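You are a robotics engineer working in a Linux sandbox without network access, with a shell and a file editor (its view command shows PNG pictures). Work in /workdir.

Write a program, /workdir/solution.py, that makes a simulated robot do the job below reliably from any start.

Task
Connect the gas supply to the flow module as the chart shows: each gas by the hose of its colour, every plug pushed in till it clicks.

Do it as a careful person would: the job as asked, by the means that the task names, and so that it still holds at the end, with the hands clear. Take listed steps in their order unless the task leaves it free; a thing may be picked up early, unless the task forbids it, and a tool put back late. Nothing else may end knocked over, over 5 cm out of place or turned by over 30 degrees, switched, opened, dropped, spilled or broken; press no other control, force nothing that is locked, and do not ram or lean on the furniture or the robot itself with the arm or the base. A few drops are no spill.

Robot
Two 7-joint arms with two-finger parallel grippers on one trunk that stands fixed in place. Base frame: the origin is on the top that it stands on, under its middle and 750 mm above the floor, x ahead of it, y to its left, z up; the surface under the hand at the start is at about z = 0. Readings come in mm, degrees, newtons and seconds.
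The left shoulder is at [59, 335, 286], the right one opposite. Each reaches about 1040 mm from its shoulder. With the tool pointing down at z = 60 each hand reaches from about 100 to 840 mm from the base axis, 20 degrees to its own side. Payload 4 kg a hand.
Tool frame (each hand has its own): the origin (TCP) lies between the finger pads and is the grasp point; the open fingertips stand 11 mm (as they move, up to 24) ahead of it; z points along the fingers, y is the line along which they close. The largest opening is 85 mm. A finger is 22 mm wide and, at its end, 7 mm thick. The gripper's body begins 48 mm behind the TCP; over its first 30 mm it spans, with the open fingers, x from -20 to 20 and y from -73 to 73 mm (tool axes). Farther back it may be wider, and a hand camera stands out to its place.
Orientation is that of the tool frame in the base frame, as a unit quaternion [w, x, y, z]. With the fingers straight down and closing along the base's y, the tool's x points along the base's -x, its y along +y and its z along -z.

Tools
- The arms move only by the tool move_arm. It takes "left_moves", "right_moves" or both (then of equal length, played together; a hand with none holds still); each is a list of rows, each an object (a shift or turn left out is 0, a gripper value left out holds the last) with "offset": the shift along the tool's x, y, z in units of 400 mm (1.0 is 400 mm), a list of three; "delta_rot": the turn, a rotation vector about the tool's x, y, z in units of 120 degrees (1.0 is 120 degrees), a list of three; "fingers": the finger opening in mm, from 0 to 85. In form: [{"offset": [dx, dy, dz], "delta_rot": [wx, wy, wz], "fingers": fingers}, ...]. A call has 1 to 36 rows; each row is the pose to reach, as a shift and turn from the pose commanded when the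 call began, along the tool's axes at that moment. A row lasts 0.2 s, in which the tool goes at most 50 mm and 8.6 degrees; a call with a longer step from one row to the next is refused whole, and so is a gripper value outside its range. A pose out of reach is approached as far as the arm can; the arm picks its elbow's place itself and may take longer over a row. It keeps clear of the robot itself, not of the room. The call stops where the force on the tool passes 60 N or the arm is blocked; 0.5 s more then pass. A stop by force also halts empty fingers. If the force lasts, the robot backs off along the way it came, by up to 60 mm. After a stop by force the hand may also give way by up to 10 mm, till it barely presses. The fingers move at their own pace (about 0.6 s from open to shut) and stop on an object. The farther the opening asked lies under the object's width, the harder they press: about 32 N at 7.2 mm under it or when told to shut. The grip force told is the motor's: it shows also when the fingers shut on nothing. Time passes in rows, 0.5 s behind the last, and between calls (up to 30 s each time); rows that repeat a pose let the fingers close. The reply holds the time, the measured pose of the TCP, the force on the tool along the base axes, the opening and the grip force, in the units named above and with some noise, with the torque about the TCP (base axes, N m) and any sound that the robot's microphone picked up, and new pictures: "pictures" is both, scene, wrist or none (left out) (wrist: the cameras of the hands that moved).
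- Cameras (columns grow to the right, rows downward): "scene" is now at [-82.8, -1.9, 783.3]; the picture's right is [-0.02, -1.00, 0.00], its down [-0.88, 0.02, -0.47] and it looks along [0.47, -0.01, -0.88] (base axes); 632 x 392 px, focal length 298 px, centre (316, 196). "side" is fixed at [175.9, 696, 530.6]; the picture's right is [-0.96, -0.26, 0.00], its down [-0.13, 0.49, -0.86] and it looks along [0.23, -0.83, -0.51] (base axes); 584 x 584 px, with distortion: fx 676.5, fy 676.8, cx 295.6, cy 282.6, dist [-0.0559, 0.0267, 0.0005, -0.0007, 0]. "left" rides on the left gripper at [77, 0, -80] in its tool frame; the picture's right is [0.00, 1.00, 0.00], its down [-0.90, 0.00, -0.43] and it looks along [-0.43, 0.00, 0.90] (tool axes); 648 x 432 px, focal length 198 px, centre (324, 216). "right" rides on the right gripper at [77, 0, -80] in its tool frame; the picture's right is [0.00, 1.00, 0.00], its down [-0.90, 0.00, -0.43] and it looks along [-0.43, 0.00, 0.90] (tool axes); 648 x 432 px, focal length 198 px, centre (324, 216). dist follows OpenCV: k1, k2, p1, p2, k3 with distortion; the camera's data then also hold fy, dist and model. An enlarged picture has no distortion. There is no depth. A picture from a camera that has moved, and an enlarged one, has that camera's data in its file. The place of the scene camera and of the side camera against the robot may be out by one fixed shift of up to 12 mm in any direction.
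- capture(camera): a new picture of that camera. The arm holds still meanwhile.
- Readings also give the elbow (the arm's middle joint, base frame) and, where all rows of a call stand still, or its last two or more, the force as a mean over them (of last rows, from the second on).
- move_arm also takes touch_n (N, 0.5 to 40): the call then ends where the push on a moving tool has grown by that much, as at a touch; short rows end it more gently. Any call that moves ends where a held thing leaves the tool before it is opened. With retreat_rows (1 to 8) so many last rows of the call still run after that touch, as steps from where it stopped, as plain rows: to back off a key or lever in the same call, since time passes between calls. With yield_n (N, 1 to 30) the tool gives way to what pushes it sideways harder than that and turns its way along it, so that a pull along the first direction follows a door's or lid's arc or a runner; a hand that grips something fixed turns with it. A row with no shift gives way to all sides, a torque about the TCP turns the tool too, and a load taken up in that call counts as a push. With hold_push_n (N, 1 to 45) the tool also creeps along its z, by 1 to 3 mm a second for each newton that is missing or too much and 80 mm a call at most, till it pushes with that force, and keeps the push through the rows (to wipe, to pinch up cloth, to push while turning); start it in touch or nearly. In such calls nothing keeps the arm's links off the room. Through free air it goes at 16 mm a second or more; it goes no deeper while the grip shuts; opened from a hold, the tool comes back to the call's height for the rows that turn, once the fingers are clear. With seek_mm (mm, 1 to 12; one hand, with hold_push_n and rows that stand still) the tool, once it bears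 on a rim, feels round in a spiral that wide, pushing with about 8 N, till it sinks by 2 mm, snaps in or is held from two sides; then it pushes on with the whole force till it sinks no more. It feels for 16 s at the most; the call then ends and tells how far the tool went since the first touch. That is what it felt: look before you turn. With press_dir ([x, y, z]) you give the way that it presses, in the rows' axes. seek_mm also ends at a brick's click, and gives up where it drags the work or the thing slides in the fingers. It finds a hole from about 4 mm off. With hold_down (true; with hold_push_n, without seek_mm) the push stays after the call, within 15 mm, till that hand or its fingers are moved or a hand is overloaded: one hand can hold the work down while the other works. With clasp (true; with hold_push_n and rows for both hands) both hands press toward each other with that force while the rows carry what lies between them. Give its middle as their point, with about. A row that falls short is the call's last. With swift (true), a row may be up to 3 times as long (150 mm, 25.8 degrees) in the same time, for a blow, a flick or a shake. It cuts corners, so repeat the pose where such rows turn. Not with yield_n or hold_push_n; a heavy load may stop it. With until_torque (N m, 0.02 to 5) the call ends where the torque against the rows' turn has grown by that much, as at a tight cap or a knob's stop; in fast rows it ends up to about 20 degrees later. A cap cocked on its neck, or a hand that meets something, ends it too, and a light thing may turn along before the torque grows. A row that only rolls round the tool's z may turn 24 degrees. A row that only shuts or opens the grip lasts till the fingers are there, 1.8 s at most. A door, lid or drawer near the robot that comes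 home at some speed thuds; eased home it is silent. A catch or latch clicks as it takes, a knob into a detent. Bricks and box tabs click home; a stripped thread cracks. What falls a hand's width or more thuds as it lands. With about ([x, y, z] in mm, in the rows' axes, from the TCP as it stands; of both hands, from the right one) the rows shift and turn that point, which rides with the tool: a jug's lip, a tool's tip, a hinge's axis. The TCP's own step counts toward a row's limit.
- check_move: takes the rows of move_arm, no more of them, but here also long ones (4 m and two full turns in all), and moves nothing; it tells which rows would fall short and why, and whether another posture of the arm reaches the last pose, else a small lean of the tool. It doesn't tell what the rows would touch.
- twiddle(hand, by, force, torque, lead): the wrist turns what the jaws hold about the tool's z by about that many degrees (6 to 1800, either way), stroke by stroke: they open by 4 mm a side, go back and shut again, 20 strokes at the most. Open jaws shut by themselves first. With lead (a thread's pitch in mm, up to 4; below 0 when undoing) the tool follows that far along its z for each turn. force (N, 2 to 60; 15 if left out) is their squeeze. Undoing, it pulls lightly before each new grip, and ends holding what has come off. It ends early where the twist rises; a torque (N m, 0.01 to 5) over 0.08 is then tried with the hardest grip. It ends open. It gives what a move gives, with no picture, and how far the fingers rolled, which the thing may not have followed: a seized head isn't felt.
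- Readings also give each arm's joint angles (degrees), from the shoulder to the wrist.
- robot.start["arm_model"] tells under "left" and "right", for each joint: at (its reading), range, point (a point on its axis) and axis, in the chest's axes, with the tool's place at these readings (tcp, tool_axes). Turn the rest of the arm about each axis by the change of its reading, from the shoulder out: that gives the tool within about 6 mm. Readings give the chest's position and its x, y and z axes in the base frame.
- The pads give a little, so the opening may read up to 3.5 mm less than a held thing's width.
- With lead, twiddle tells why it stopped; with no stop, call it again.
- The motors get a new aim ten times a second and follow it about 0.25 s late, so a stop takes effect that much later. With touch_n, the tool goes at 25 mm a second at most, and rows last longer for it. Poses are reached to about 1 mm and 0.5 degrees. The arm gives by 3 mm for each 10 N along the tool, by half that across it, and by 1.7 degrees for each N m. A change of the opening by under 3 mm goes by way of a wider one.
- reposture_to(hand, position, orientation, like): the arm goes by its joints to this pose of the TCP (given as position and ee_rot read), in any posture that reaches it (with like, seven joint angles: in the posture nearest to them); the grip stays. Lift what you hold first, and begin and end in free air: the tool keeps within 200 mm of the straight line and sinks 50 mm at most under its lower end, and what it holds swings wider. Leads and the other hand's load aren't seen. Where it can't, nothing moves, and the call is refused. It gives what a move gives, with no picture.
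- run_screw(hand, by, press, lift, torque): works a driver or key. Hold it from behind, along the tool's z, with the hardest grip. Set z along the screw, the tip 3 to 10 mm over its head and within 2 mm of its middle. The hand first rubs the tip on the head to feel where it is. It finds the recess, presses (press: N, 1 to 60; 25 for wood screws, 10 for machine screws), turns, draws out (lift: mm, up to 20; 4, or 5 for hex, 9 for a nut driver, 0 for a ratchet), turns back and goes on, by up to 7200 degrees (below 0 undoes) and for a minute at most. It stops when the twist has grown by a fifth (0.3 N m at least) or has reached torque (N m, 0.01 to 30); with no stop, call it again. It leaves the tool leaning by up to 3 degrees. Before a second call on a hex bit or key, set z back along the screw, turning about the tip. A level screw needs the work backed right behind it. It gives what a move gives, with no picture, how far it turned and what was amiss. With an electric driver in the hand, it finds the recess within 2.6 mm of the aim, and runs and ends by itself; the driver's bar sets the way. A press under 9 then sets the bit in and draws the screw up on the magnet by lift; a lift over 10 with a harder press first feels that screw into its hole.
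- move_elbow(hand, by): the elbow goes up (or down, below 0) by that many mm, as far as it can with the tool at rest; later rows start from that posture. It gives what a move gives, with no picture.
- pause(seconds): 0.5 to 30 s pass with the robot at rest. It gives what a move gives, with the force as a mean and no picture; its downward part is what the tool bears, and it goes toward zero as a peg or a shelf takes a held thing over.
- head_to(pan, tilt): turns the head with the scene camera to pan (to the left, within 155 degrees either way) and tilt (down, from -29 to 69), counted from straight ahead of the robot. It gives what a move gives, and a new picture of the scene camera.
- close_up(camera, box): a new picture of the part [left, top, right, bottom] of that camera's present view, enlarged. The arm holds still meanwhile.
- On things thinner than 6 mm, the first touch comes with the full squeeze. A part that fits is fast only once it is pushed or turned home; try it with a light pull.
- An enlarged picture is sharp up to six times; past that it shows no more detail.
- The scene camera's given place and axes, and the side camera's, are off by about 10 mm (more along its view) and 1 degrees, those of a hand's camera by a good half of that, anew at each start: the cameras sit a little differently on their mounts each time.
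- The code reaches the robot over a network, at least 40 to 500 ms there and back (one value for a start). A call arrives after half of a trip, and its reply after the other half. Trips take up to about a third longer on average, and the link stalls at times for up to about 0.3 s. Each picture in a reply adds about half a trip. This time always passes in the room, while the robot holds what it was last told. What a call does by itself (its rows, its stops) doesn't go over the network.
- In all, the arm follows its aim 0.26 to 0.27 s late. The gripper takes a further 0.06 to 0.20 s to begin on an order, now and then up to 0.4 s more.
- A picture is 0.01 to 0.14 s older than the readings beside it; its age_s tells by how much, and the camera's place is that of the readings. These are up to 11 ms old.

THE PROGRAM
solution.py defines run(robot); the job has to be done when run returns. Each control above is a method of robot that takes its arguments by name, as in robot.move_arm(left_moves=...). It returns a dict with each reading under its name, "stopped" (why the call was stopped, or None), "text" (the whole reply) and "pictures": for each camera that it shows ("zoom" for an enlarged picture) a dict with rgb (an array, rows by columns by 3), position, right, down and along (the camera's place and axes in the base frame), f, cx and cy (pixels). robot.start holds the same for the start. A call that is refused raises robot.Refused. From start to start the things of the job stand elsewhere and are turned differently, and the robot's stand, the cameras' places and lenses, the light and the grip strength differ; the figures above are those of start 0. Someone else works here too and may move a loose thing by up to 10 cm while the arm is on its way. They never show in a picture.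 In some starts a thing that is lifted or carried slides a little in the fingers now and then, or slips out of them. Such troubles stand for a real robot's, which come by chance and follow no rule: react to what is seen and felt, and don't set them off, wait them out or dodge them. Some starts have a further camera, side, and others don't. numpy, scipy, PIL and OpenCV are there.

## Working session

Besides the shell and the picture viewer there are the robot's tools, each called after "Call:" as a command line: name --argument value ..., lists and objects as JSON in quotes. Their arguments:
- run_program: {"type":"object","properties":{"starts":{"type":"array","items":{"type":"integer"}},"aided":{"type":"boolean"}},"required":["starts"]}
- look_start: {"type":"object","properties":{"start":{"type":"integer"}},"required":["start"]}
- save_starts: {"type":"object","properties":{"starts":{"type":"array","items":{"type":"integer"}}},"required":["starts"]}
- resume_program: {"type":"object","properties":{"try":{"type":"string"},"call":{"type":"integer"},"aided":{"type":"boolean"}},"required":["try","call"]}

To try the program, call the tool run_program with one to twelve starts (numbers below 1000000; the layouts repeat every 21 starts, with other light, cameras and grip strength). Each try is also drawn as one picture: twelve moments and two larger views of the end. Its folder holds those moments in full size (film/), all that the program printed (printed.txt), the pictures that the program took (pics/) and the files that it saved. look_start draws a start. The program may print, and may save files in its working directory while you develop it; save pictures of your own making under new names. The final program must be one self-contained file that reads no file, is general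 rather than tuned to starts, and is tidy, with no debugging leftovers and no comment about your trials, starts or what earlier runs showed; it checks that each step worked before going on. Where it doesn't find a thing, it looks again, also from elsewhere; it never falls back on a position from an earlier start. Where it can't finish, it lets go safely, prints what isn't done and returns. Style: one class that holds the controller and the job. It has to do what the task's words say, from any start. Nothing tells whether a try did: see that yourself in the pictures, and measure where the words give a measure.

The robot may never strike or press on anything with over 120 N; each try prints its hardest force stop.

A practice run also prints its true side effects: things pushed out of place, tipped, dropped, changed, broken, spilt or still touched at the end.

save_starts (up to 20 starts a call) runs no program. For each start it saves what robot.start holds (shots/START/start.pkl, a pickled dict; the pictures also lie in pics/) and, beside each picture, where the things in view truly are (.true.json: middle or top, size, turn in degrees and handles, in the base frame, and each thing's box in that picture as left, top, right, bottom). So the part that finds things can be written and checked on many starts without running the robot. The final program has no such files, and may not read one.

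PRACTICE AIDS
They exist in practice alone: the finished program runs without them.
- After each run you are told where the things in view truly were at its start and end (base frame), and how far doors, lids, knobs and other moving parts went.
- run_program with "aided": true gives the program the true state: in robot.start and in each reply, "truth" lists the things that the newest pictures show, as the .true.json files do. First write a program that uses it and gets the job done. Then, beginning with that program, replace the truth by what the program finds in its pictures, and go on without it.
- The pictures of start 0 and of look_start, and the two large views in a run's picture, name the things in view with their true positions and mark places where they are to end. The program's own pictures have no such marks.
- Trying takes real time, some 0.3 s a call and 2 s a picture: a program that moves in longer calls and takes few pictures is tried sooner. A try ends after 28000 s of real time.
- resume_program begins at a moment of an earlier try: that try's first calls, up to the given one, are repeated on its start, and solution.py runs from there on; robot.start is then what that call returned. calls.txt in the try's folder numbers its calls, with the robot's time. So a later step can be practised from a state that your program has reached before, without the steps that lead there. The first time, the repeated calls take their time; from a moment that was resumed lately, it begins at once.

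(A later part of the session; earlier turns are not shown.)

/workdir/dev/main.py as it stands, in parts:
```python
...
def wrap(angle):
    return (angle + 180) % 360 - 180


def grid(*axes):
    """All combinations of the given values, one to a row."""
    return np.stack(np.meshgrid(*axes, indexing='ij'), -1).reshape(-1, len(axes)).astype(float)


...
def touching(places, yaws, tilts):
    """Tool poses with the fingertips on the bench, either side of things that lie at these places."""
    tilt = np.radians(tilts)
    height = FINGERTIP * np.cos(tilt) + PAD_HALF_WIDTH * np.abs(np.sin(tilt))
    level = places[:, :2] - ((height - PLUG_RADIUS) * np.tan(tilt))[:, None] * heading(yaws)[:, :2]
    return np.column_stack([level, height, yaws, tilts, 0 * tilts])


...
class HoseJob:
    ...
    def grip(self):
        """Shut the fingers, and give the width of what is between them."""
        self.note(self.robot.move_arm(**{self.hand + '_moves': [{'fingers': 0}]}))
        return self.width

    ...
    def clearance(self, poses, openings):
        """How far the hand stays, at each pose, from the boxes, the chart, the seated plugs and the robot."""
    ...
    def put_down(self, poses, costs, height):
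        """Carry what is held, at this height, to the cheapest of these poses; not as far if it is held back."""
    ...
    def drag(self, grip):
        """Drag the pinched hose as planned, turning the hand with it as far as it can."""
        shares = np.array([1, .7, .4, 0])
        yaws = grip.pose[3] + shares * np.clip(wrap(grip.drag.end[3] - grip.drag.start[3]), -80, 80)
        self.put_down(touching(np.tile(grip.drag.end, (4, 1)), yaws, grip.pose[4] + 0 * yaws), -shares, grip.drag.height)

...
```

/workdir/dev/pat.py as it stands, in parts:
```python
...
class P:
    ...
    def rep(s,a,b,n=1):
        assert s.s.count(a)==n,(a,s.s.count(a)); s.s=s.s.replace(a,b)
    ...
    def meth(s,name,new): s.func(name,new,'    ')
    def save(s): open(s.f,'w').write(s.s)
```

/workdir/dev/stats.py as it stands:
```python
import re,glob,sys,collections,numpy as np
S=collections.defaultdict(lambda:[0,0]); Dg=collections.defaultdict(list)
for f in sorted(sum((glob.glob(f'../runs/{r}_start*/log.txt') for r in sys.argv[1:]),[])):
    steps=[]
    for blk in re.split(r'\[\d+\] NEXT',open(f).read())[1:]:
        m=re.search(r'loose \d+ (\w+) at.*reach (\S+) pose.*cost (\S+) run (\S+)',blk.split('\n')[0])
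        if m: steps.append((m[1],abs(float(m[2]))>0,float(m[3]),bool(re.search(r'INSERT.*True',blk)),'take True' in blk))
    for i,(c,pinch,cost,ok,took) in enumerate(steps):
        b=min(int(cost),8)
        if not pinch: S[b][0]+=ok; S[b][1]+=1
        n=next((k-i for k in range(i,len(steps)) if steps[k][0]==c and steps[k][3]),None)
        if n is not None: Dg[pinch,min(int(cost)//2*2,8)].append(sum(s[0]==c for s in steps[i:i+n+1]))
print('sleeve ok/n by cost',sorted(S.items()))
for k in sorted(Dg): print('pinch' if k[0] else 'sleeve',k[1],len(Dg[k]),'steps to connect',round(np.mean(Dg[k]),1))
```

```bash
cd /workdir/dev; sed -n 800,1196p main.py
```

```text
    def from_boxes(self, points):
        """How far points on the bench lie before the boxes, or beside them."""
        return np.minimum(*(np.maximum((box[:3] - points) @ heading(box[3]),
                                       np.abs((box[:3] - points) @ heading(box[3] + 90)) - BOX_HALF_WIDTH)
                            for box in self.boxes))

    def off_work_area(self, points):
        """How far points lie outside that part of the bench where both hands can work freely."""
        bases = [190 - np.linalg.norm(points[..., :2] - base[:2], axis=-1) for base in SHOULDER.values()]
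        edges = [45 - self.from_boxes(points), 110 - points[..., 0], np.abs(points[..., 1] - self.boxes[:, 1].mean()) - 365]
        return np.clip(np.maximum.reduce(bases + edges), 0, None)

    def read_chart(self):
        """The flow module's inlet number for each colour, or None."""
        for pan, tilt, far in ((0, 42, 640), (0, 36, 700), (10, 45, 640), (-10, 45, 640), (0, 30, 900)):
            whole = self.as_view(self.robot.head_to(pan=pan, tilt=tilt)['pictures']['scene'])
            numbers = chart_numbers(self.zoom('scene', whole, project(whole, grid([480, far], [-300, 300], [90, 440]))))
            if numbers:
                return numbers
        return None

    def assign_gases(self, numbers):
        """Give each outlet the colour of its ring, and each inlet the colour that the chart gives its number."""
        supply = self.boxes[0]
        self.move(np.array([*(supply[:3] - 90 * heading(supply[3]) + [0, 0, 110]), supply[3], 12., 0.]), rest=3)
        view = self.look((socket_row(supply)[:, None] + grid([0], [-24, 24], [-24, 24])).reshape(-1, 3))
        face = sample(view, view.image, socket_row(supply)[:4] - SOCKET_PITCH / 2 * heading(supply[3] + 90))
        view.image = view.image / np.median(face, 0) * 128
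        shown = np.array([tint[0] for tint in tints(ring_colours(view, supply)[None]).values()])
        colours, outlets = linear_sum_assignment(-shown)
        for colour, outlet in zip(COLOURS, outlets):
            self.gas[0, int(outlet)] = self.gas[1, numbers[colour] - 1] = colour
        return shown[colours, outlets].min() > .3

    # ---- The bench

    def survey(self, distance, y, tilt, rear):
        """A map of the whole bench before the boxes, as seen from high above."""
        face = self.boxes[:, 0].mean()
        self.bring(self.hand, np.array([face - distance, y, 375, 0, tilt, 0.]), 85)
        xs = (rear, (face + rear) / 2, face + 40)
        views = [self.look(grid(xs[k:k + 2], [-15 * side, 490 * side], [0])) for k in (0, 1) for side in (1, -1)]
        return top_view(views, (xs[0], -520), (xs[2], 520), 1.)

    def map_round(self, point, reach):
        low, high = point[:2] - reach, point[:2] + reach
        top = top_view([self.look(grid(*zip(low, high), [PLUG_RADIUS]))], low, high, .5)
        self.white = top.white / top.white.mean()
        return top

    def seated_plugs(self, colour):
        sockets = [self.socket(socket) for socket in self.seated if self.gas[socket] == colour]
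        return [stand_in(colour, place - COLLAR_END * heading(yaw), yaw) for place, yaw in sockets]

    def loose_plugs(self, top):
        """The plugs on the map that are not in a socket."""
        plugs = []
        for colour in COLOURS:
            homes = [plug.centre for plug in self.seated_plugs(colour)]
            plugs += [plug for plug in find_plugs(top, colour, homes) if self.from_boxes(plug.centre) > 3][:2 - len(homes)]
        return plugs

    def hidden_plugs(self, top, plugs):
        """Stand-ins for the plugs that don't show, found by following their hoses."""
        ends = []
        for colour in COLOURS:
            known = self.seated_plugs(colour) + [plug for plug in plugs if plug.colour == colour]
            if len(known) == 1:
                ends.append(far_end(top, known))
            elif not known:
                hose = cv2.GaussianBlur(top.tint[colour], (0, 0), 1.5) * (top.points[..., 0] < self.boxes[:, 0].min() - 10)
                seed = top.points.reshape(-1, 3)[hose.argmax()]
                ends.append(far_end(top, [stand_in(colour, seed + HOSE_START * heading(yaw), yaw) for yaw in range(0, 360, 45)]))
        return [end for end in ends if end]

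    def socket_for(self, plug, hose, others):
        """The open socket for a plug, and a cost for the other plugs that its hose would then hang over."""
        choices = []
        for socket in {socket for socket, colour in self.gas.items() if colour == plug.colour} - self.seated:
            place = self.socket(socket)[0]
            covers = sum(max(3 - np.linalg.norm((other.centre - place)[:2] / [55, 25]), 0) for other in others)
            choices.append((covers + np.linalg.norm(place - hose[-1, :3]) / 200, socket, covers))
        return min(choices)[1:]

    def lying_cost(self, top, room, centres, yaws):
        """How badly a plug would lie at each of these poses, and a little farther ahead: crowded, or out of the way."""
        points = centres[:, None] + np.array([-18, 0, 15, 33, 55, 75])[:, None] * heading(yaws)[:, None]
        tight, off = np.clip(1 - sample(top, room, points) / 24, 0, 1), self.off_work_area(points)
        here, ahead = (np.clip(20 - self.clearance(touching(points[:, k], yaws, GRIP_TILT + 0 * yaws), 25), 0, None)
                       for k in (1, 4))
        return 4 * tight[:, :3].max(1) + tight[:, 3:].mean(1) + (here + off[:, 1]) / 12 + (ahead + off[:, 4]) / 80

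    def tethered(self, colour, places, length):
        """Whether so much hose is too little to reach these places from the plug of this colour that is seated."""
        return sum(np.linalg.norm(places - plug.centre, axis=1) > length - 90 for plug in self.seated_plugs(colour))

    def drags(self, top, clutter, plug, hose):
        """For places along the hose, the best way to drag the plug into the open by pinching the hose there."""
        room = room_round(top, clutter)
        hanging = room_round(top, clutter * sum(top.tint[self.gas[socket]] for socket in self.seated))
        lengths, ways = grid([35, 60, 85, 115, 150, 190, 240, 300], np.arange(0, 360, 15)).T
        shares = np.linspace(0, 1, 25)[:, None, None]
        drags = []
        for k in range(3, len(hose), 3):
            track = hose[k, :3] + (15 + shares * (lengths[:, None] - 15)) * heading(ways)
            chains = trailed(np.vstack([hose[k::-3, :3], plug.centre]), track[-1])
            crosses = sample(top, hanging, track, 100.).min(0) < 15
            costs = (self.lying_cost(top, room, chains[-1], bearing(chains[-1] - chains[-2])) + 4 * crosses
                     + np.clip(50 - np.linalg.norm(chains[-1] - plug.centre, axis=1), 0, None) / 5
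                     + lengths / 250 + k / 30 + self.off_work_area(track[-1]) / 15
                     + 20 * self.tethered(plug.colour, track[-1], HOSE_LENGTH - 5 * k))
            best = costs.argmin()
            drags.append(SimpleNamespace(start=hose[k] + [0, 0, 0, 180], cost=costs[best],
                                         end=np.append(track[-1, best], bearing(chains[1, best] - chains[0, best])),
                                         height=5 if sample(top, room, track[:, best], 100.).min() > 13 else 20))
        return drags

    def cheapest(self, top, maps, grips, plug, socket, hands):
        """The cheapest of these grips for one of these hands that touches nothing fixed."""
        clearance = np.minimum(self.clearance(grips.pose, grips.opening),
                               self.clearance(shifted(grips.pose, grips.run), grips.opening))
        common = grips.cost + crowding(top, maps, grips) + np.clip(12 - clearance, 0, None) / 12
        tried = self.tried[plug.colour]
        common += .8 * len(list(takewhile(lambda earlier: earlier.pinch == grips.pinch, reversed(tried))))
        place, yaw = self.socket(socket)
        choices = []
        for hand in hands:
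            poses, spare = within_wrist_range(hand, grips.pose)
            spare_at_socket = within_wrist_range(hand, np.array([[*(place - 60 * heading(yaw)), yaw, GRIP_TILT, 0]]))[1]
            costs = (common + np.clip(60 - spare, 0, None) / 30 + np.abs(poses[:, 3] - self.aim[self.hand][3]) / 300
                     + (not grips.pinch) * np.clip(40 - spare_at_socket, 0, 30) / 40 + .2 * (hand != self.hand))
            for earlier in tried:
                alike = np.linalg.norm(grips.place + grips.run - earlier.place - earlier.run, axis=1) < 14
                costs += alike * (.8 + .4 * (hand == earlier.hand))
            costs[(clearance < 3) | (spare < 15)] = np.inf
            k = costs.argmin()
            choices.append(SimpleNamespace(plug=plug, socket=socket, hand=hand, pinch=grips.pinch, place=grips.place[k],
                                           pose=poses[k], opening=grips.opening[k], run=grips.run[k], cost=costs[k],
                                           drag=grips.drag[k] if grips.pinch else None))
        return min(choices, key=lambda grip: grip.cost)

    def best_grip(self, top, plug, hose, others, socket):
        """The best way to take a plug: by its sleeve, or else by its hose to drag it into the open."""
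        maps = surroundings(top, plug, hose, others + self.seated_plugs(plug.colour))
        grips = [self.cheapest(top, maps, sleeve_grips(plug), plug, socket, HANDS)] if plug.score else []
        if len(hose) > 3 and not any(grip.cost < 2.6 for grip in grips):
            pinches = hose_grips(self.drags(top, maps[..., 1], plug, hose))
            grips.append(self.cheapest(top, maps, pinches, plug, socket, HANDS))
        return min((grip for grip in grips if np.isfinite(grip.cost)), default=None,
                   key=lambda grip: grip.cost + (not grip.pinch) * max(grip.cost - 4, 0))

    def next_grip(self, top, plugs):
        """The grip to make next. Plugs close to the boxes go first, before hoses cover them; then begun hoses."""
        grips = []
        for plug in plugs:
            hose, others = trace_hose(top, plug), [other for other in plugs if other is not plug]
            socket, covers = self.socket_for(plug, hose, others)
            grip = self.best_grip(top, plug, hose, others, socket)
            if grip:
                distance, tries = self.from_boxes(plug.centre), len(self.tried[plug.colour])
                urgency = ((distance < 70) * (4 + (70 - distance) / 10) + 2.5 * (plug.centre[0] < 70)
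                           + 1.2 * bool(self.seated_plugs(plug.colour) or tries))
                grip.rank = (grip.cost / 3 + distance / 120 - urgency + tries ** 2 / 10 + covers * (not grip.pinch)
                             + 2 * max(1.4 - plug.score, 0))
                grips.append(grip)
        return min(grips, key=lambda grip: grip.rank, default=None)

    # ---- Handling a plug

    def refined(self, grip):
        """The grip as a close look from above shows it; None if things have moved or lie worse than they seemed."""
        top, colour = self.map_round(grip.place, 75), grip.plug.colour
        if grip.pinch:
            offsets = np.arange(-14, 14.5, .5)
            shifts = np.outer(offsets, heading(grip.pose[3] + 90))
            stretch = grip.place + np.outer(np.arange(-9, 10), heading(grip.drag.start[3]))
            tint = sample(top, top.tint[colour], stretch + shifts[:, None]).mean(1)
            match = ndimage.gaussian_filter1d(tint, 3) - np.abs(offsets) / 80
            grip.pose, grip.eye = shifted(grip.pose, shifts[match.argmax()]), top.eye
            return grip if match.max() > .2 and self.clearance(grip.pose[None], grip.opening)[0] > 1 else None
        plugs = self.loose_plugs(top)
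        plugs.sort(key=lambda plug: np.linalg.norm(plug.centre - grip.place) + 100 * (plug.colour != colour))
        if not plugs or plugs[0].colour != colour or np.linalg.norm(plugs[0].centre - grip.place) > 35:
            return None
        maps = surroundings(top, plugs[0], trace_hose(top, plugs[0], 11), plugs[1:])
        closer = self.cheapest(top, maps, sleeve_grips(plugs[0]), plugs[0], grip.socket, [self.hand])
        closer.eye = top.eye
        return closer if closer.cost < max(grip.cost + 1, 3.5) + len(self.tried[colour]) else None

    def take(self, grip):
        """Lower the open fingers along the line of sight, run them in and shut them. True if they hold what they should."""
        pose = shifted(grip.pose, -self.pad_offset[self.hand] * heading(grip.pose[3] + 90))
        landing, sight = shifted(pose, grip.run), grip.eye - grip.place - grip.run
        for way in (sight / sight[2], np.array([0, 0, 1.])):
            approach = shifted(landing, np.outer([70, 28, 12], way))
            if self.clearance(approach, grip.opening).min() > 2:
                break
        self.move(*approach[:2], fingers=grip.opening, rest=1)
        if not self.ease(raised(landing, 1), raised(pose, 1)) and grip.run.any():
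            self.ease(raised(pose, self.aim[self.hand][2] - pose[2] + .5), raised(pose, 1), force=7)
        if not self.reading['stopped'] and self.aim[self.hand][2] - pose[2] > 2:
            self.ease(raised(pose, 1))
        if self.aim[self.hand][2] - pose[2] > (3.2 if grip.pinch else 7.5):
            return False
        return .8 < self.grip() < 9 if grip.pinch else 11 < self.grip() < 19

    def hold_seen(self, colour, expected):
        """How the plug sits in the fingers now; None if it is gone or sits too badly to be pushed in."""
        if not 11 < self.width < 15.5:
            return None
        lens = remounted(self.lens[self.hand], self.fix[self.hand])
        view = self.zoom(self.hand, lens, project(lens, expected[:3] + grid([-38, 28], [-20, 20], [-4, 4])))
        view.eye, view.axes = lens.eye, lens.axes
        view.image = view.image / self.white / np.percentile(view.image, 75)
        hold = fit_hold(view, colour, expected)
        if hold is None or not (hold[0] - 2 < hold[3] < 28 and -12.5 < hold[0] < 6.5):
            return None
        self.pad_offset[self.hand] = hold[1]
        return np.append(hold[:3], max(hold[3], hold[0] + 1))

    def feel_for_hole(self, yaw, width):
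        """Push the held plug along its axis, feeling round that far for the hole."""
        way = tool_axes(self.aim[self.hand]).T @ heading(yaw)
        self.play({self.hand: [self.aim[self.hand]]}, rest=1, hold_push_n=24, press_dir=way.tolist(), seek_mm=width)

    def push_home(self, yaw):
        """Push the held plug straight in as far as it goes; once more and harder if it hasn't clicked."""
        for force in (PUSH, HARD_PUSH):
            self.move(shifted(self.aim[self.hand], 32 * heading(yaw)), step=2.5, rest=0, touch_n=force)
            if self.heard_click:
                return

    def insert(self, colour, socket, hold):
        """Carry the held plug to its socket and push it in. True if it is home."""
        place, yaw = self.socket(socket)

        def before(gap, height=place[2]):
            return carrying(hold, np.append(place[:2], height) - (PIN_END + gap) * heading(yaw), yaw)

        if not self.move(before(35, CARRY_HEIGHT), before(22, CARRY_HEIGHT - 10), step=15., rest=0, touch_n=TUG):
            return False
        for width in (4, 5, 6):
            self.move(before(12), step=15.)
            hold = self.hold_seen(colour, hold)
            if hold is None:
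                return False
            self.move(before(2), step=5.)
            self.heard_click = False
            self.feel_for_hole(yaw, width)
            pose = self.aim[self.hand]
            gap = (place - pose[:3] - tool_axes(pose) @ hold[:3]) @ heading(yaw) - COLLAR_END
            if self.heard_click or gap < 8:
                self.push_home(yaw)
            if self.heard_click:
                return True
        self.move(before(12), step=15.)
        return False

    def connect(self, grip):
        """Lift the plug that has been taken and push it into its socket. True if it is home."""
        pose = self.aim[self.hand]
        back = shifted(pose, -32 * heading(pose[3]))
        lift = back if self.clearance(back[None], 14)[0] > 5 else pose
        self.move(raised(pose, 2), rest=0)
        if not self.ease(raised(lift, 4), raised(lift, CARRY_HEIGHT - PLUG_RADIUS), force=TUG) or pose[2] - grip.pose[2] > 3.2:
            return False
        expected = np.append((grip.plug.centre - pose[:3]) @ tool_axes(pose) * [1, 0, 1], pose[4])
        hold = self.hold_seen(grip.plug.colour, expected)
        return hold is not None and self.insert(grip.plug.colour, grip.socket, hold)

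    def put_down(self, poses, costs, height):
        """Carry what is held, at this height, to the cheapest of these poses; not as far if it is held back."""
        start = self.aim[self.hand]
        poses, spare = within_wrist_range(self.hand, poses)
        unfit = (self.clearance(poses, 26) < 12) | (spare < 25) | (np.abs(poses[:, 3] - start[3]) > 200)
        pose = poses[(costs + 100 * unfit).argmin()]
        self.move(raised(start, 3), rest=0)
        if not self.ease(at_height(start, pose[2] + height), raised(pose, height), force=6):
            back = at_height(start - self.aim[self.hand], 0)
            self.move(self.aim[self.hand] + back * 25 / max(np.linalg.norm(back[:3]), 25), step=10., rest=0)
            pose = at_height(self.aim[self.hand], pose[2])
        if self.width > .8 and self.clearance(pose[None], 26)[0] > 3:
            self.ease(raised(pose, 1.5))

    def drag(self, grip):
        """Drag the pinched hose as planned, turning the hand with it as far as it can."""
        shares = np.array([1, .7, .4, 0])
        yaws = grip.pose[3] + shares * np.clip(wrap(grip.drag.end[3] - grip.drag.start[3]), -80, 80)
        self.put_down(touching(np.tile(grip.drag.end, (4, 1)), yaws, grip.pose[4] + 0 * yaws), -shares, grip.drag.height)

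    def lay_down(self, top, grip):
        """Lay the held plug in a free place nearby, where it can be taken anew."""
        start = self.aim[self.hand]
        room = room_round(top, surroundings(top, grip.plug, trace_hose(top, grip.plug, 12), [])[..., 1])
        options = grid(np.arange(110, self.boxes[:, 0].min() - 70, 14), np.arange(-340, 341, 14), [PLUG_RADIUS],
                       np.arange(-135, 136, 45))
        spots, yaws = options[:, :3], options[:, 3]
        costs = (self.lying_cost(top, room, spots, yaws) + np.linalg.norm(spots[:, :2] - start[:2], axis=1) / 80
                 + np.abs(wrap(yaws - start[3])) / 120 + 20 * self.tethered(grip.plug.colour, spots, HOSE_LENGTH))
        self.put_down(touching(spots, yaws, grip.pose[4] + 0 * yaws), costs, CARRY_HEIGHT - PLUG_RADIUS)

    def handle(self, top, grip):
        """Make one grip, and with it either connect the plug or bring it where it is easier to take."""
        closer = self.refined(grip) if self.bring(grip.hand, raised(grip.pose, 110), grip.opening) else None
        self.tried[grip.plug.colour].append(closer or grip)
        if closer is None or not self.in_reach(closer.pose):
            return
        grip, taken = closer, self.take(closer)
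        if taken and grip.pinch:
            self.drag(grip)
        elif taken and self.connect(grip):
            self.seated.add(grip.socket)
            self.tried[grip.plug.colour].clear()
            self.let_go()
            return
        elif taken and self.width > .8:
            self.lay_down(top, grip)
        self.let_go(26 if taken else grip.opening)
        self.rise_free()

    # ---- Checking

    def press_home(self, socket, gap):
        """Take a plug that stands out of its socket by the sleeve, and push it in."""
        place, yaw = self.socket(socket)
        hold = np.array([0, 0, FINGERTIP - 4.5, GRIP_TILT])
        pose = carrying(hold, place - (COLLAR_END + gap) * heading(yaw), yaw)
        self.move(raised(pose, 60), raised(pose, 15), fingers=28, step=30., rest=0)
        if self.ease(pose) and 11 < self.grip() < 19:
            self.heard_click = False
            self.push_home(yaw)
        self.let_go()

    def inspect(self, index):
        """Look closely at one box, note which plugs are in it and press home any that stand out. True if none did."""
        box = self.boxes[index]
        self.bring(self.hand, np.array([*(box[:3] - 55 * heading(box[3]) + [0, 0, 130]), box[3], 0., 0.]), 85)
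        top = self.map_round(box[:3] - 30 * heading(box[3]), np.array([65, 150]))
        gaps = {(index, k): socket_gap(top, self.gas[index, k], *self.socket((index, k))) for k in range(5)}
        self.seated = (self.seated - set(gaps)) | {socket for socket, gap in gaps.items() if gap is not None}
        standing_out = {socket: gap for socket, gap in gaps.items()
                        if gap is not None and gap > (2.1 if socket in self.pressed else 1.3)}
        for socket, gap in standing_out.items():
            self.press_home(socket, gap)
            self.pressed.add(socket)
        return not standing_out

    # ---- The job

    def prepare(self):
        """Read the chart and find the sockets. Gives what is amiss, or None."""
        self.park_both()
        numbers = self.read_chart()
        if not numbers:
            return 'the chart could not be read'
        for hand in HANDS:
            if not any(self.calibrate(hand) for _ in range(2)):
                return 'the sockets could not be found'
        if not any(self.assign_gases(numbers) for _ in range(2)):
            return 'the colours of the outlets could not be told'
        return None

    def connect_all(self):
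        """Connect plug after plug, looking afresh each time. Gives what is amiss, or None."""
        fruitless = 0
        for _ in range(MOST_STEPS):
            if len(self.seated) == len(self.gas) or self.heard_pop or fruitless == 2:
                self.heard_pop = False
                if all([self.inspect(0), self.inspect(1)]) and len(self.seated) == len(self.gas):
                    return None
            if len(self.seated) == len(self.gas):
                continue
            top = self.survey(*VIEWPOINTS[fruitless])
            plugs = self.loose_plugs(top)
            grip = self.next_grip(top, plugs + (self.hidden_plugs(top, plugs) if fruitless > 1 else []))
            fruitless = 0 if grip else fruitless + 1
            if grip:
                self.handle(top, grip)
            elif fruitless == len(VIEWPOINTS):
                break
        missing = [f"{colour} to {('the supply', f'inlet {socket[1] + 1}')[socket[0]]}"
                   for socket, colour in self.gas.items() if socket not in self.seated]
        return 'not connected: ' + ', '.join(missing) if missing else 'a plug may not be fully home'

    def run(self):
        try:
            trouble = self.prepare() or self.connect_all()
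        except self.robot.Refused as refusal:
            trouble = f'the robot refused a call ({refusal})'
            if self.hand:
                self.let_go()
        self.park_both()
        print(f'Not done: {trouble}.' if trouble else 'All five hoses are connected.')


def run(robot):
    HoseJob(robot).run()
```

```bash
cd /workdir/dev; cat pat.py; cat dbg.py; cat lgs.sh
```

```text
import re
class P:
    def __init__(s,f='main.py'): s.f=f; s.s=open(f).read()
    def rep(s,a,b,n=1):
        assert s.s.count(a)==n,(a,s.s.count(a)); s.s=s.s.replace(a,b)
    def func(s,name,new,indent=''):
        m=re.search(r'^%sdef %s\(.*?(?=^%s(def |@|# ----)|^class |^def |\Z)'%(indent,name,indent),s.s,re.S|re.M); assert m,name
        s.s=s.s[:m.start()]+(new.strip('\n')+('\n\n' if indent else '\n\n\n') if new else '')+s.s[m.end():]
    def meth(s,name,new): s.func(name,new,'    ')
    def save(s): open(s.f,'w').write(s.s)


# ---- development logging (not part of the final program)
import pickle as _pk, time as _t
np.set_printoptions(precision=1, suppress=True, linewidth=220)
_L = open('log.txt', 'w', buffering=1); _N = [0]; _J = [None]
def _log(*a):
    j = _J[0]; print(f"[{j.reading['clock']:.0f}]" if j else '', *a, file=_L)
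def _g(g):
    return None if g is None else f"{g.plug.colour} at {g.plug.centre[:2]} yaw {g.plug.yaw:.0f} sc {g.plug.score:.2f} -> {g.socket} {g.hand} reach {np.linalg.norm(g.place - g.plug.centre) * g.pinch:.0f} pose {g.pose} open {g.opening:.0f} cost {g.cost:.2f} run {g.run @ heading(g.plug.yaw):.0f}"
def _save(name, im):
    _N[0] += 1; n = f'd{_N[0]:03d}_{name}.jpg'; cv2.imwrite(n, im); return n
def _map(top, plugs, g):
    im = np.clip(top.image[:, :, ::-1] * 150, 0, 255).astype(np.uint8).copy()
    for p in plugs:
        cv2.arrowedLine(im, project(top, p.centre).astype(int), project(top, p.centre + 33 * heading(p.yaw)).astype(int), (255, 0, 255), 1, tipLength=.3)
    if g is not None:
        for s in (1, -1):
            c = grid([-11, 11], [s * g.opening / 2, s * (g.opening / 2 + 7)], [23.6])[[0, 1, 3, 2]] @ tool_axes(g.pose).T + g.pose[:3] + g.run
            cv2.polylines(im, [project(top, c).astype(np.int32)], True, (255, 255, 255), 1)
        if g.pinch: cv2.arrowedLine(im, project(top, g.place).astype(int), project(top, g.drag.end[:3]).astype(int), (255, 255, 0) if g.drag.height < 10 else (0, 128, 255), 1, tipLength=.1)
    return im
def _wrap(name, after):
    f = getattr(HoseJob, name)
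    def w(self, *a, **k):
        _J[0] = self; r = f(self, *a, **k); after(self, r, *a, **k); return r
    setattr(HoseJob, name, w)
def _play(s, r, paths, **k):
    R = s.reading
    if not r or R.get('heard'):
        _log('   play', 'ok' if r else 'STOP', str(R['stopped'])[:110], 'heard', R.get('heard'), {h: (s.aim[h] - p[-1]) for h, p in paths.items()}, {h: R[h + '_ft_force'] for h in paths})
    for h in paths:
        if abs(R[h + '_joint angles'][6]) > 168 or R[h + '_joint angles'][5] < 0: _log('   joints', h, R[h + '_joint angles'])
_wrap('play', _play)
_wrap('calibrate', lambda s, r, h: _log('calibrate', h, r, s.fix[h], s.boxes_seen_by.get(h, np.zeros(1)).ravel()))
_wrap('prepare', lambda s, r: _log('prepare', r, [c for _, c in sorted(s.gas.items())]))
_wrap('next_grip', lambda s, r, top, plugs: _log(f'NEXT seated {len(s.seated)} loose {len(plugs)}', _g(r), _save('map', _map(top, plugs, r))))
_wrap('map_round', lambda s, r, *a: setattr(s, '_top', r))
_wrap('refined', lambda s, r, g: _log(' refined', _g(r), _save('near', _map(s._top, [r.plug] if r else [], r))))
_wrap('ease', lambda s, r, *g, **k: r or _log(' ease', (s.aim[s.hand] - g[-1])[:3]))
_grip = HoseJob.grip
def _grip2(s):
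    v = s.zoom(s.hand, s.lens[s.hand], project(s.lens[s.hand], grid([-45, 45], [-25, 25], [18])))
    cv2.imwrite(f'g{_N[0]:03d}.jpg', cv2.resize(v.image[:, 108:-108, ::-1].astype(np.uint8), (300, 300), interpolation=cv2.INTER_AREA))
    r = _grip(s); _log(' grip', r, 'z', round(s.aim[s.hand][2], 1)); return r
HoseJob.grip = _grip2
_wrap('rise_free', lambda s, r: abs(s.aim[s.hand][2] - 260) < 5 or not s.seated or _log(' ROSE', s.aim[s.hand]))
_wrap('take', lambda s, r, g: _log(' take', r))
_wrap('in_reach', lambda s, r, *a: r or _log(' NOT in reach', a))
_wrap('hold_seen', lambda s, r, c, e: _log(' hold', r, 'exp', e, 'w', s.width))
_wrap('feel_for_hole', lambda s, r, yaw, k: _log(' push', s.heard_click, k, s.reading.get(f'the {s.hand} tool went since the first touch'), s.aim[s.hand]))
_wrap('push_home', lambda s, r, yaw: _log(' home', s.heard_click, s.aim[s.hand], s.reading[s.hand + '_ft_force'], s.width))
_wrap('note', lambda s, r, R: 'pop' in str(R.get('heard')) and _log(' POP'))
_wrap('insert', lambda s, r, c, so, h: _log(' INSERT', c, so, r))
_wrap('put_down', lambda s, r, *a: _log(' LAID', s.aim[s.hand]))
_wrap('press_home', lambda s, r, so, g: _log(' PRESS', so, g))
_wrap('inspect', lambda s, r, i: _log(' INSPECT', i, r, [None if g is None else round(float(g), 1) for g in (socket_gap(s._top, s.gas[i, k], *s.socket((i, k))) for k in range(5))], _save('insp', _map(s._top, [], None))))
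_wrap('survey', lambda s, r, *a: _pk.dump((np.clip(r.image * 100, 0, 255).astype(np.uint8), r.eye, r.points[0, 0], s.boxes, s.seated, s.gas, s.hand), open(f'top{_N[0] + 1:03d}.pkl', 'wb')))
MOST_STEPS = 40
_wrap('bring', lambda s, r, h, p, f: (r and np.abs(np.array(s.reading[h + '_joint angles']) - postures(h, p[None])[0]).max() < 30) or _log(' bring', r, h, p, s.reading[h + '_joint angles']))
#!/bin/bash
# lgs.sh RUN starts... : only the eventful steps
r=$1; shift
for s in "$@"; do echo "== $s"; python lg.py ../runs/${r}_start$s | sed 's/the commanded pose is now[^{]*//g; s/STOP  it sank[^|]*|//g; s/ | ref r[^|]*|/ |/; s/{[a-z]*: (\[\([^]]*\)\])}/<\1>/g; s/ d0*\([0-9]*\) |/ d\1 |/' | grep -v "d[0-9]* | h[^|]* OK$" | cut -c1-${W:-260}; done
```

```bash
cd /workdir/dev; python stats.py 015 016 019 023 2>&1 | tail -40; cat > p8.py <<'E'
from pat import P
p=P()
p.rep('''        unfit = (self.clearance(poses, 26) < 12) | (spare < 25) | (np.abs(poses[:, 3] - start[3]) > 200)
        pose = poses[(costs + 100 * unfit).argmin()]
''','''        cramped = np.clip(12 - self.clearance(poses, 26), 0, None)
        overturned = (spare < 25) | (np.abs(poses[:, 3] - start[3]) > 200)
        pose = poses[(costs + 50 * (cramped > 0) + cramped + 500 * overturned).argmin()]
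''')
p.meth('drag','''    def drag(self, grip):
        """Drag the pinched hose as planned, as far as there is room, and turn the hand with it as far as it can."""
        shares, turns = grid([1, .85, .7, .5, .3], np.arange(-80, 81, 10)).T
        places = grip.place + np.outer(shares, grip.drag.end[:3] - grip.place)
        costs = 10 * (1 - shares) + np.abs(turns - wrap(grip.drag.end[3] - grip.drag.start[3])) / 80
        self.put_down(touching(places, grip.pose[3] + turns, grip.pose[4] + 0 * turns), costs, grip.drag.height)
''')
p.save()
E
python p8.py; cat t9.py; awk 'length>125{print FILENAME": "FNR": "length}' main.py
```

```text
sleeve ok/n by cost [(0, [143, 147]), (1, [46, 52]), (2, [25, 37]), (3, [8, 16]), (4, [6, 12]), (5, [1, 6]), (6, [0, 2]), (7, [0, 3]), (8, [1, 9])]
sleeve 0 199 steps to connect 1.1
sleeve 2 53 steps to connect 1.7
sleeve 4 18 steps to connect 2.6
sleeve 6 5 steps to connect 4.6
sleeve 8 9 steps to connect 5.7
pinch 2 39 steps to connect 2.4
pinch 4 37 steps to connect 2.7
pinch 6 14 steps to connect 2.6
pinch 8 25 steps to connect 4.2
# dry run of handle() with a dummy robot
from t8 import *
for run,n in (('014_start0',43),('014_start5',9)):
    j,top=load(run,n); g=j.next_grip(top,j.loose_plugs(top)); j.hand=g.hand; j.aim[g.hand]=raised(g.pose,110)
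    def play(paths,**k):
        for h,pp in paths.items(): j.aim[h]=pp[-1]
        print('   play',pp[-1],len(pp),k); return True
    j.play=play; j.bring=lambda *a:True; j.in_reach=lambda *a:True; j.map_round=lambda *a:top; j._top=top
    j.reading=dict(j.reading); j.reading[g.hand+'_grip_width']=3 if g.pinch else 14; j.grip=lambda: j.width; j.hold_seen=lambda *a:None
    t=time.time(); j.handle(top,g); print(time.time()-t)
j.reading[g.hand+'_ft_force']=[9,0,0]; j.rise_free()
main.py: 378: 126
main.py: 438: 126
main.py: 514: 131
main.py: 583: 128
main.py: 872: 129
main.py: 1064: 127
```

```bash
cd /workdir/runs; for d in 015_* 016_* 019_* 023_*; do f=$(find $d -name log.txt | head -1); [ -n "$f" ] && echo "$d steps $(grep -c NEXT $f) last $(tail -1 $f | cut -c1-8) pops $(grep -c POP $f) press $(grep -c PRESS $f) none $(grep -c 'NEXT.*None' $f)"; done; cd ../dev; python t9.py 2>&1 | tail -30
```

```text
015_start10 steps 18 last [701]  I pops 0 press 0 none 2
015_start12 steps 13 last [599]  I pops 0 press 0 none 0
015_start21 steps 19 last [799]  I pops 0 press 0 none 0
015_start27 steps 18 last [811]  I pops 0 press 0 none 0
015_start29 steps 24 last [953]  I pops 0 press 0 none 0
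015_start9 steps 15 last [611]  I pops 0 press 0 none 0
016_start13 steps 15 last [745]  I pops 0 press 0 none 0
016_start14 steps 15 last [691]  I pops 0 press 0 none 0
016_start15 steps 19 last [873]  I pops 0 press 0 none 0
016_start17 steps 17 last [742]  I pops 0 press 0 none 1
016_start18 steps 17 last [802]  I pops 0 press 1 none 0
016_start22 steps 18 last [982]  I pops 0 press 0 none 0
019_start23 steps 24 last [895]  I pops 0 press 1 none 3
019_start24 steps 14 last [608]  I pops 0 press 0 none 0
019_start25 steps 17 last [624]  I pops 0 press 0 none 2
019_start26 steps 14 last [667]  I pops 0 press 0 none 0
019_start28 steps 22 last [960]  I pops 0 press 2 none 0
019_start32 steps 18 last [797]  I pops 0 press 0 none 0
023_start37 steps 18 last [846]  I pops 0 press 0 none 2
023_start40 steps 20 last [1133]   pops 0 press 1 none 0
023_start42 steps 25 last [1331]   pops 0 press 0 none 1
023_start44 steps 17 last [835]  I pops 0 press 0 none 1
023_start50 steps 14 last [762]  I pops 0 press 0 none 0
   play [  84.  -166.9   25.1   18.     0.     0. ] 1 {'fingers': 26, 'rest': 1}
   play [  84.  -166.9  120.    18.     0.     0. ] 5 {'rest': 1}
   play [  84.  -166.9  260.    18.     0.     0. ] 29 {'rest': 1, 'touch_n': 5, 'fingers': 85}
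0.024454832077026367
[0] NEXT seated 2 loose 8 brown at [296.9  58.1] yaw 114 sc 1.52 -> (1, 1) left reach 0 pose [297.9  55.8  24.9 114.    8.    0. ] open 20 cost 1.23 run 18 /tmp/d003_map.jpg
[0]  refined brown at [296.9  58.1] yaw 114 sc 1.52 -> (1, 1) left reach 0 pose [297.9  55.8  24.9 114.    8.    0. ] open 20 cost 0.85 run 18 /tmp/d004_near.jpg
   play [284.8  67.4  52.9 114.    8.    0. ] 3 {'fingers': np.float64(20.0), 'rest': 1}
   play [297.9  55.8  25.9 114.    8.    0. ] 10 {'rest': 1, 'touch_n': 5, 'fingers': None}
[0]  take True
   play [297.9  55.8  27.9 114.    8.    0. ] 1 {'rest': 0}
   play [311.   26.6  93.9 114.    8.    0. ] 20 {'rest': 1, 'touch_n': 8.0, 'fingers': None}
   play [311.   26.6  96.9 114.    8.    0. ] 1 {'rest': 0}
   play [320.   21.5  92.9  90.    8.    0. ] 5 {'rest': 1, 'touch_n': 6, 'fingers': None}
   play [320.   21.5  26.4  90.    8.    0. ] 14 {'rest': 1, 'touch_n': 5, 'fingers': None}
[0]  LAID [320.   21.5  26.4  90.    8.    0. ]
   play [320.   21.5  26.4  90.    8.    0. ] 1 {'fingers': 26, 'rest': 1}
   play [320.   17.3 120.   90.    8.    0. ] 5 {'rest': 1}
   play [320.   17.3 260.   90.    8.    0. ] 29 {'rest': 1, 'touch_n': 5, 'fingers': 85}
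1.4495666027069092
   play [275.8   8.7  65.   60.    0.    0. ] 11 {'fingers': 85}
   play [275.8   8.7 120.   60.    0.    0. ] 3 {'fingers': 85}
   play [275.8   4.3  65.  100.    0.    0. ] 7 {'fingers': 85}
   play [275.8   4.3 120.  100.    0.    0. ] 3 {'fingers': 40}
   play [275.8   2.2  65.   20.    0.    0. ] 12 {'fingers': 85}
   play [275.8   2.2 120.   20.    0.    0. ] 3 {'fingers': 40}
   play [275.8   1.1  65.   90.    0.    0. ] 10 {'fingers': 85}
   play [275.8   1.1 120.   90.    0.    0. ] 3 {'fingers': 40}
   play [275.8   0.5  65.  -10.    0.    0. ] 13 {'fingers': 85}
   play [275.8   0.5 120.  -10.    0.    0. ] 3 {'fingers': 40}
[0]  ROSE [275.8   0.5 120.  -10.    0.    0. ]
```

```bash
cd /workdir/dev; python - <<'E'
import ast,re
s=open('main.py').read(); t=ast.parse(s)
names=set()
for n in ast.walk(t):
    if isinstance(n,(ast.FunctionDef,ast.ClassDef)): names.add(n.name)
for n in t.body:
    if isinstance(n,ast.Assign):
        for x in ast.walk(n.targets[0]):
            if isinstance(x,ast.Name): names.add(x.id)
    if isinstance(n,(ast.Import,ast.ImportFrom)):
        for a in n.names: names.add(a.asname or a.name)
for k in sorted(names):
    c=len(re.findall(r'\b'+k+r'\b',s))
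    if c<2: print('unused',k)
# unused locals
for f in ast.walk(t):
    if isinstance(f,ast.FunctionDef):
        st={x.id for x in ast.walk(f) if isinstance(x,ast.Name) and isinstance(x.ctx,ast.Store)}|{a.arg for a in f.args.args}
        ld={x.id for x in ast.walk(f) if isinstance(x,ast.Name) and isinstance(x.ctx,ast.Load)}
        u=st-ld-{'_','self'}
        if u: print(f.name,u)
        if not ast.get_docstring(f): print('nodoc',f.name,end='; ')
E
echo; awk 'length>120{print FNR": "length}' main.py | wc -l; awk 'length>120{print FNR": "$0}' main.py
```

```text
unused __init__
nodoc bearing; nodoc wrap; nodoc project; nodoc sample; nodoc raised; nodoc at_height; nodoc shifted; nodoc run; nodoc sockets; nodoc misfit; nodoc values; nodoc axis; nodoc outline; nodoc tint; nodoc arc; nodoc seen; nodoc seen; nodoc __init__; nodoc park_both; nodoc in_reach; nodoc width; nodoc as_view; nodoc look; nodoc boxes; nodoc map_round; nodoc seated_plugs; nodoc run; nodoc shortfall; nodoc before; 
15
376:     """A stand-in for the plug at the far end of the longest hose that leads off from any of these; None if none does."""
378:     return stand_in(plugs[0].colour, hose[-1, :3] + HOSE_START * heading(hose[-1, 3]), hose[-1, 3]) if len(hose) > 8 else None
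403:     clutter = np.maximum.reduce([top.coloured - top.tint[plug.colour], top.coloured * (1 - own_colour), bodies, other_end])
438:     return [np.concatenate([arc([SLEEVE_END + 1.5 * out], SLEEVE_RADIUS, upper), arc([-SLEEVE_END], CONE_RADIUS - out, upper),
461:                           (.5, (near, .25 * near, .25 * near, near)), (.25, (.4 * near, .08 * near, .08 * near, .4 * near))):
514:     upper = (Rotation.from_euler('ZYZ', np.column_stack([np.arctan2(line[:, 1], line[:, 0]), np.arccos(line[:, 2] / span), swing]))
522:     """The poses with their yaw counted as this arm's wrist can take it, and the degrees that its joints have to spare."""
583:     on_others = np.hstack([first[2], midway[2], last[2], between[2], gripped[2], .3 * seen(pad, [-.5, .5], [10, 13])[2]]).max(1)
689:             back = np.array([min(pose[0], PARKED[hand][0]), pose[1], max(pose[2], 250), pose[3] + 25 * SIDE[hand], 0, 0])
809:         edges = [45 - self.from_boxes(points), 110 - points[..., 0], np.abs(points[..., 1] - self.boxes[:, 1].mean()) - 365]
859:             plugs += [plug for plug in find_plugs(top, colour, homes) if self.from_boxes(plug.centre) > 3][:2 - len(homes)]
870:                 hose = cv2.GaussianBlur(top.tint[colour], (0, 0), 1.5) * (top.points[..., 0] < self.boxes[:, 0].min() - 10)
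872:                 ends.append(far_end(top, [stand_in(colour, seed + HOSE_START * heading(yaw), yaw) for yaw in range(0, 360, 45)]))
990:         """Lower the open fingers along the line of sight, run them in and shut them. True if they hold what they should."""
1064:         if not self.ease(raised(lift, 4), raised(lift, CARRY_HEIGHT - PLUG_RADIUS), force=TUG) or pose[2] - grip.pose[2] > 3.2:
```

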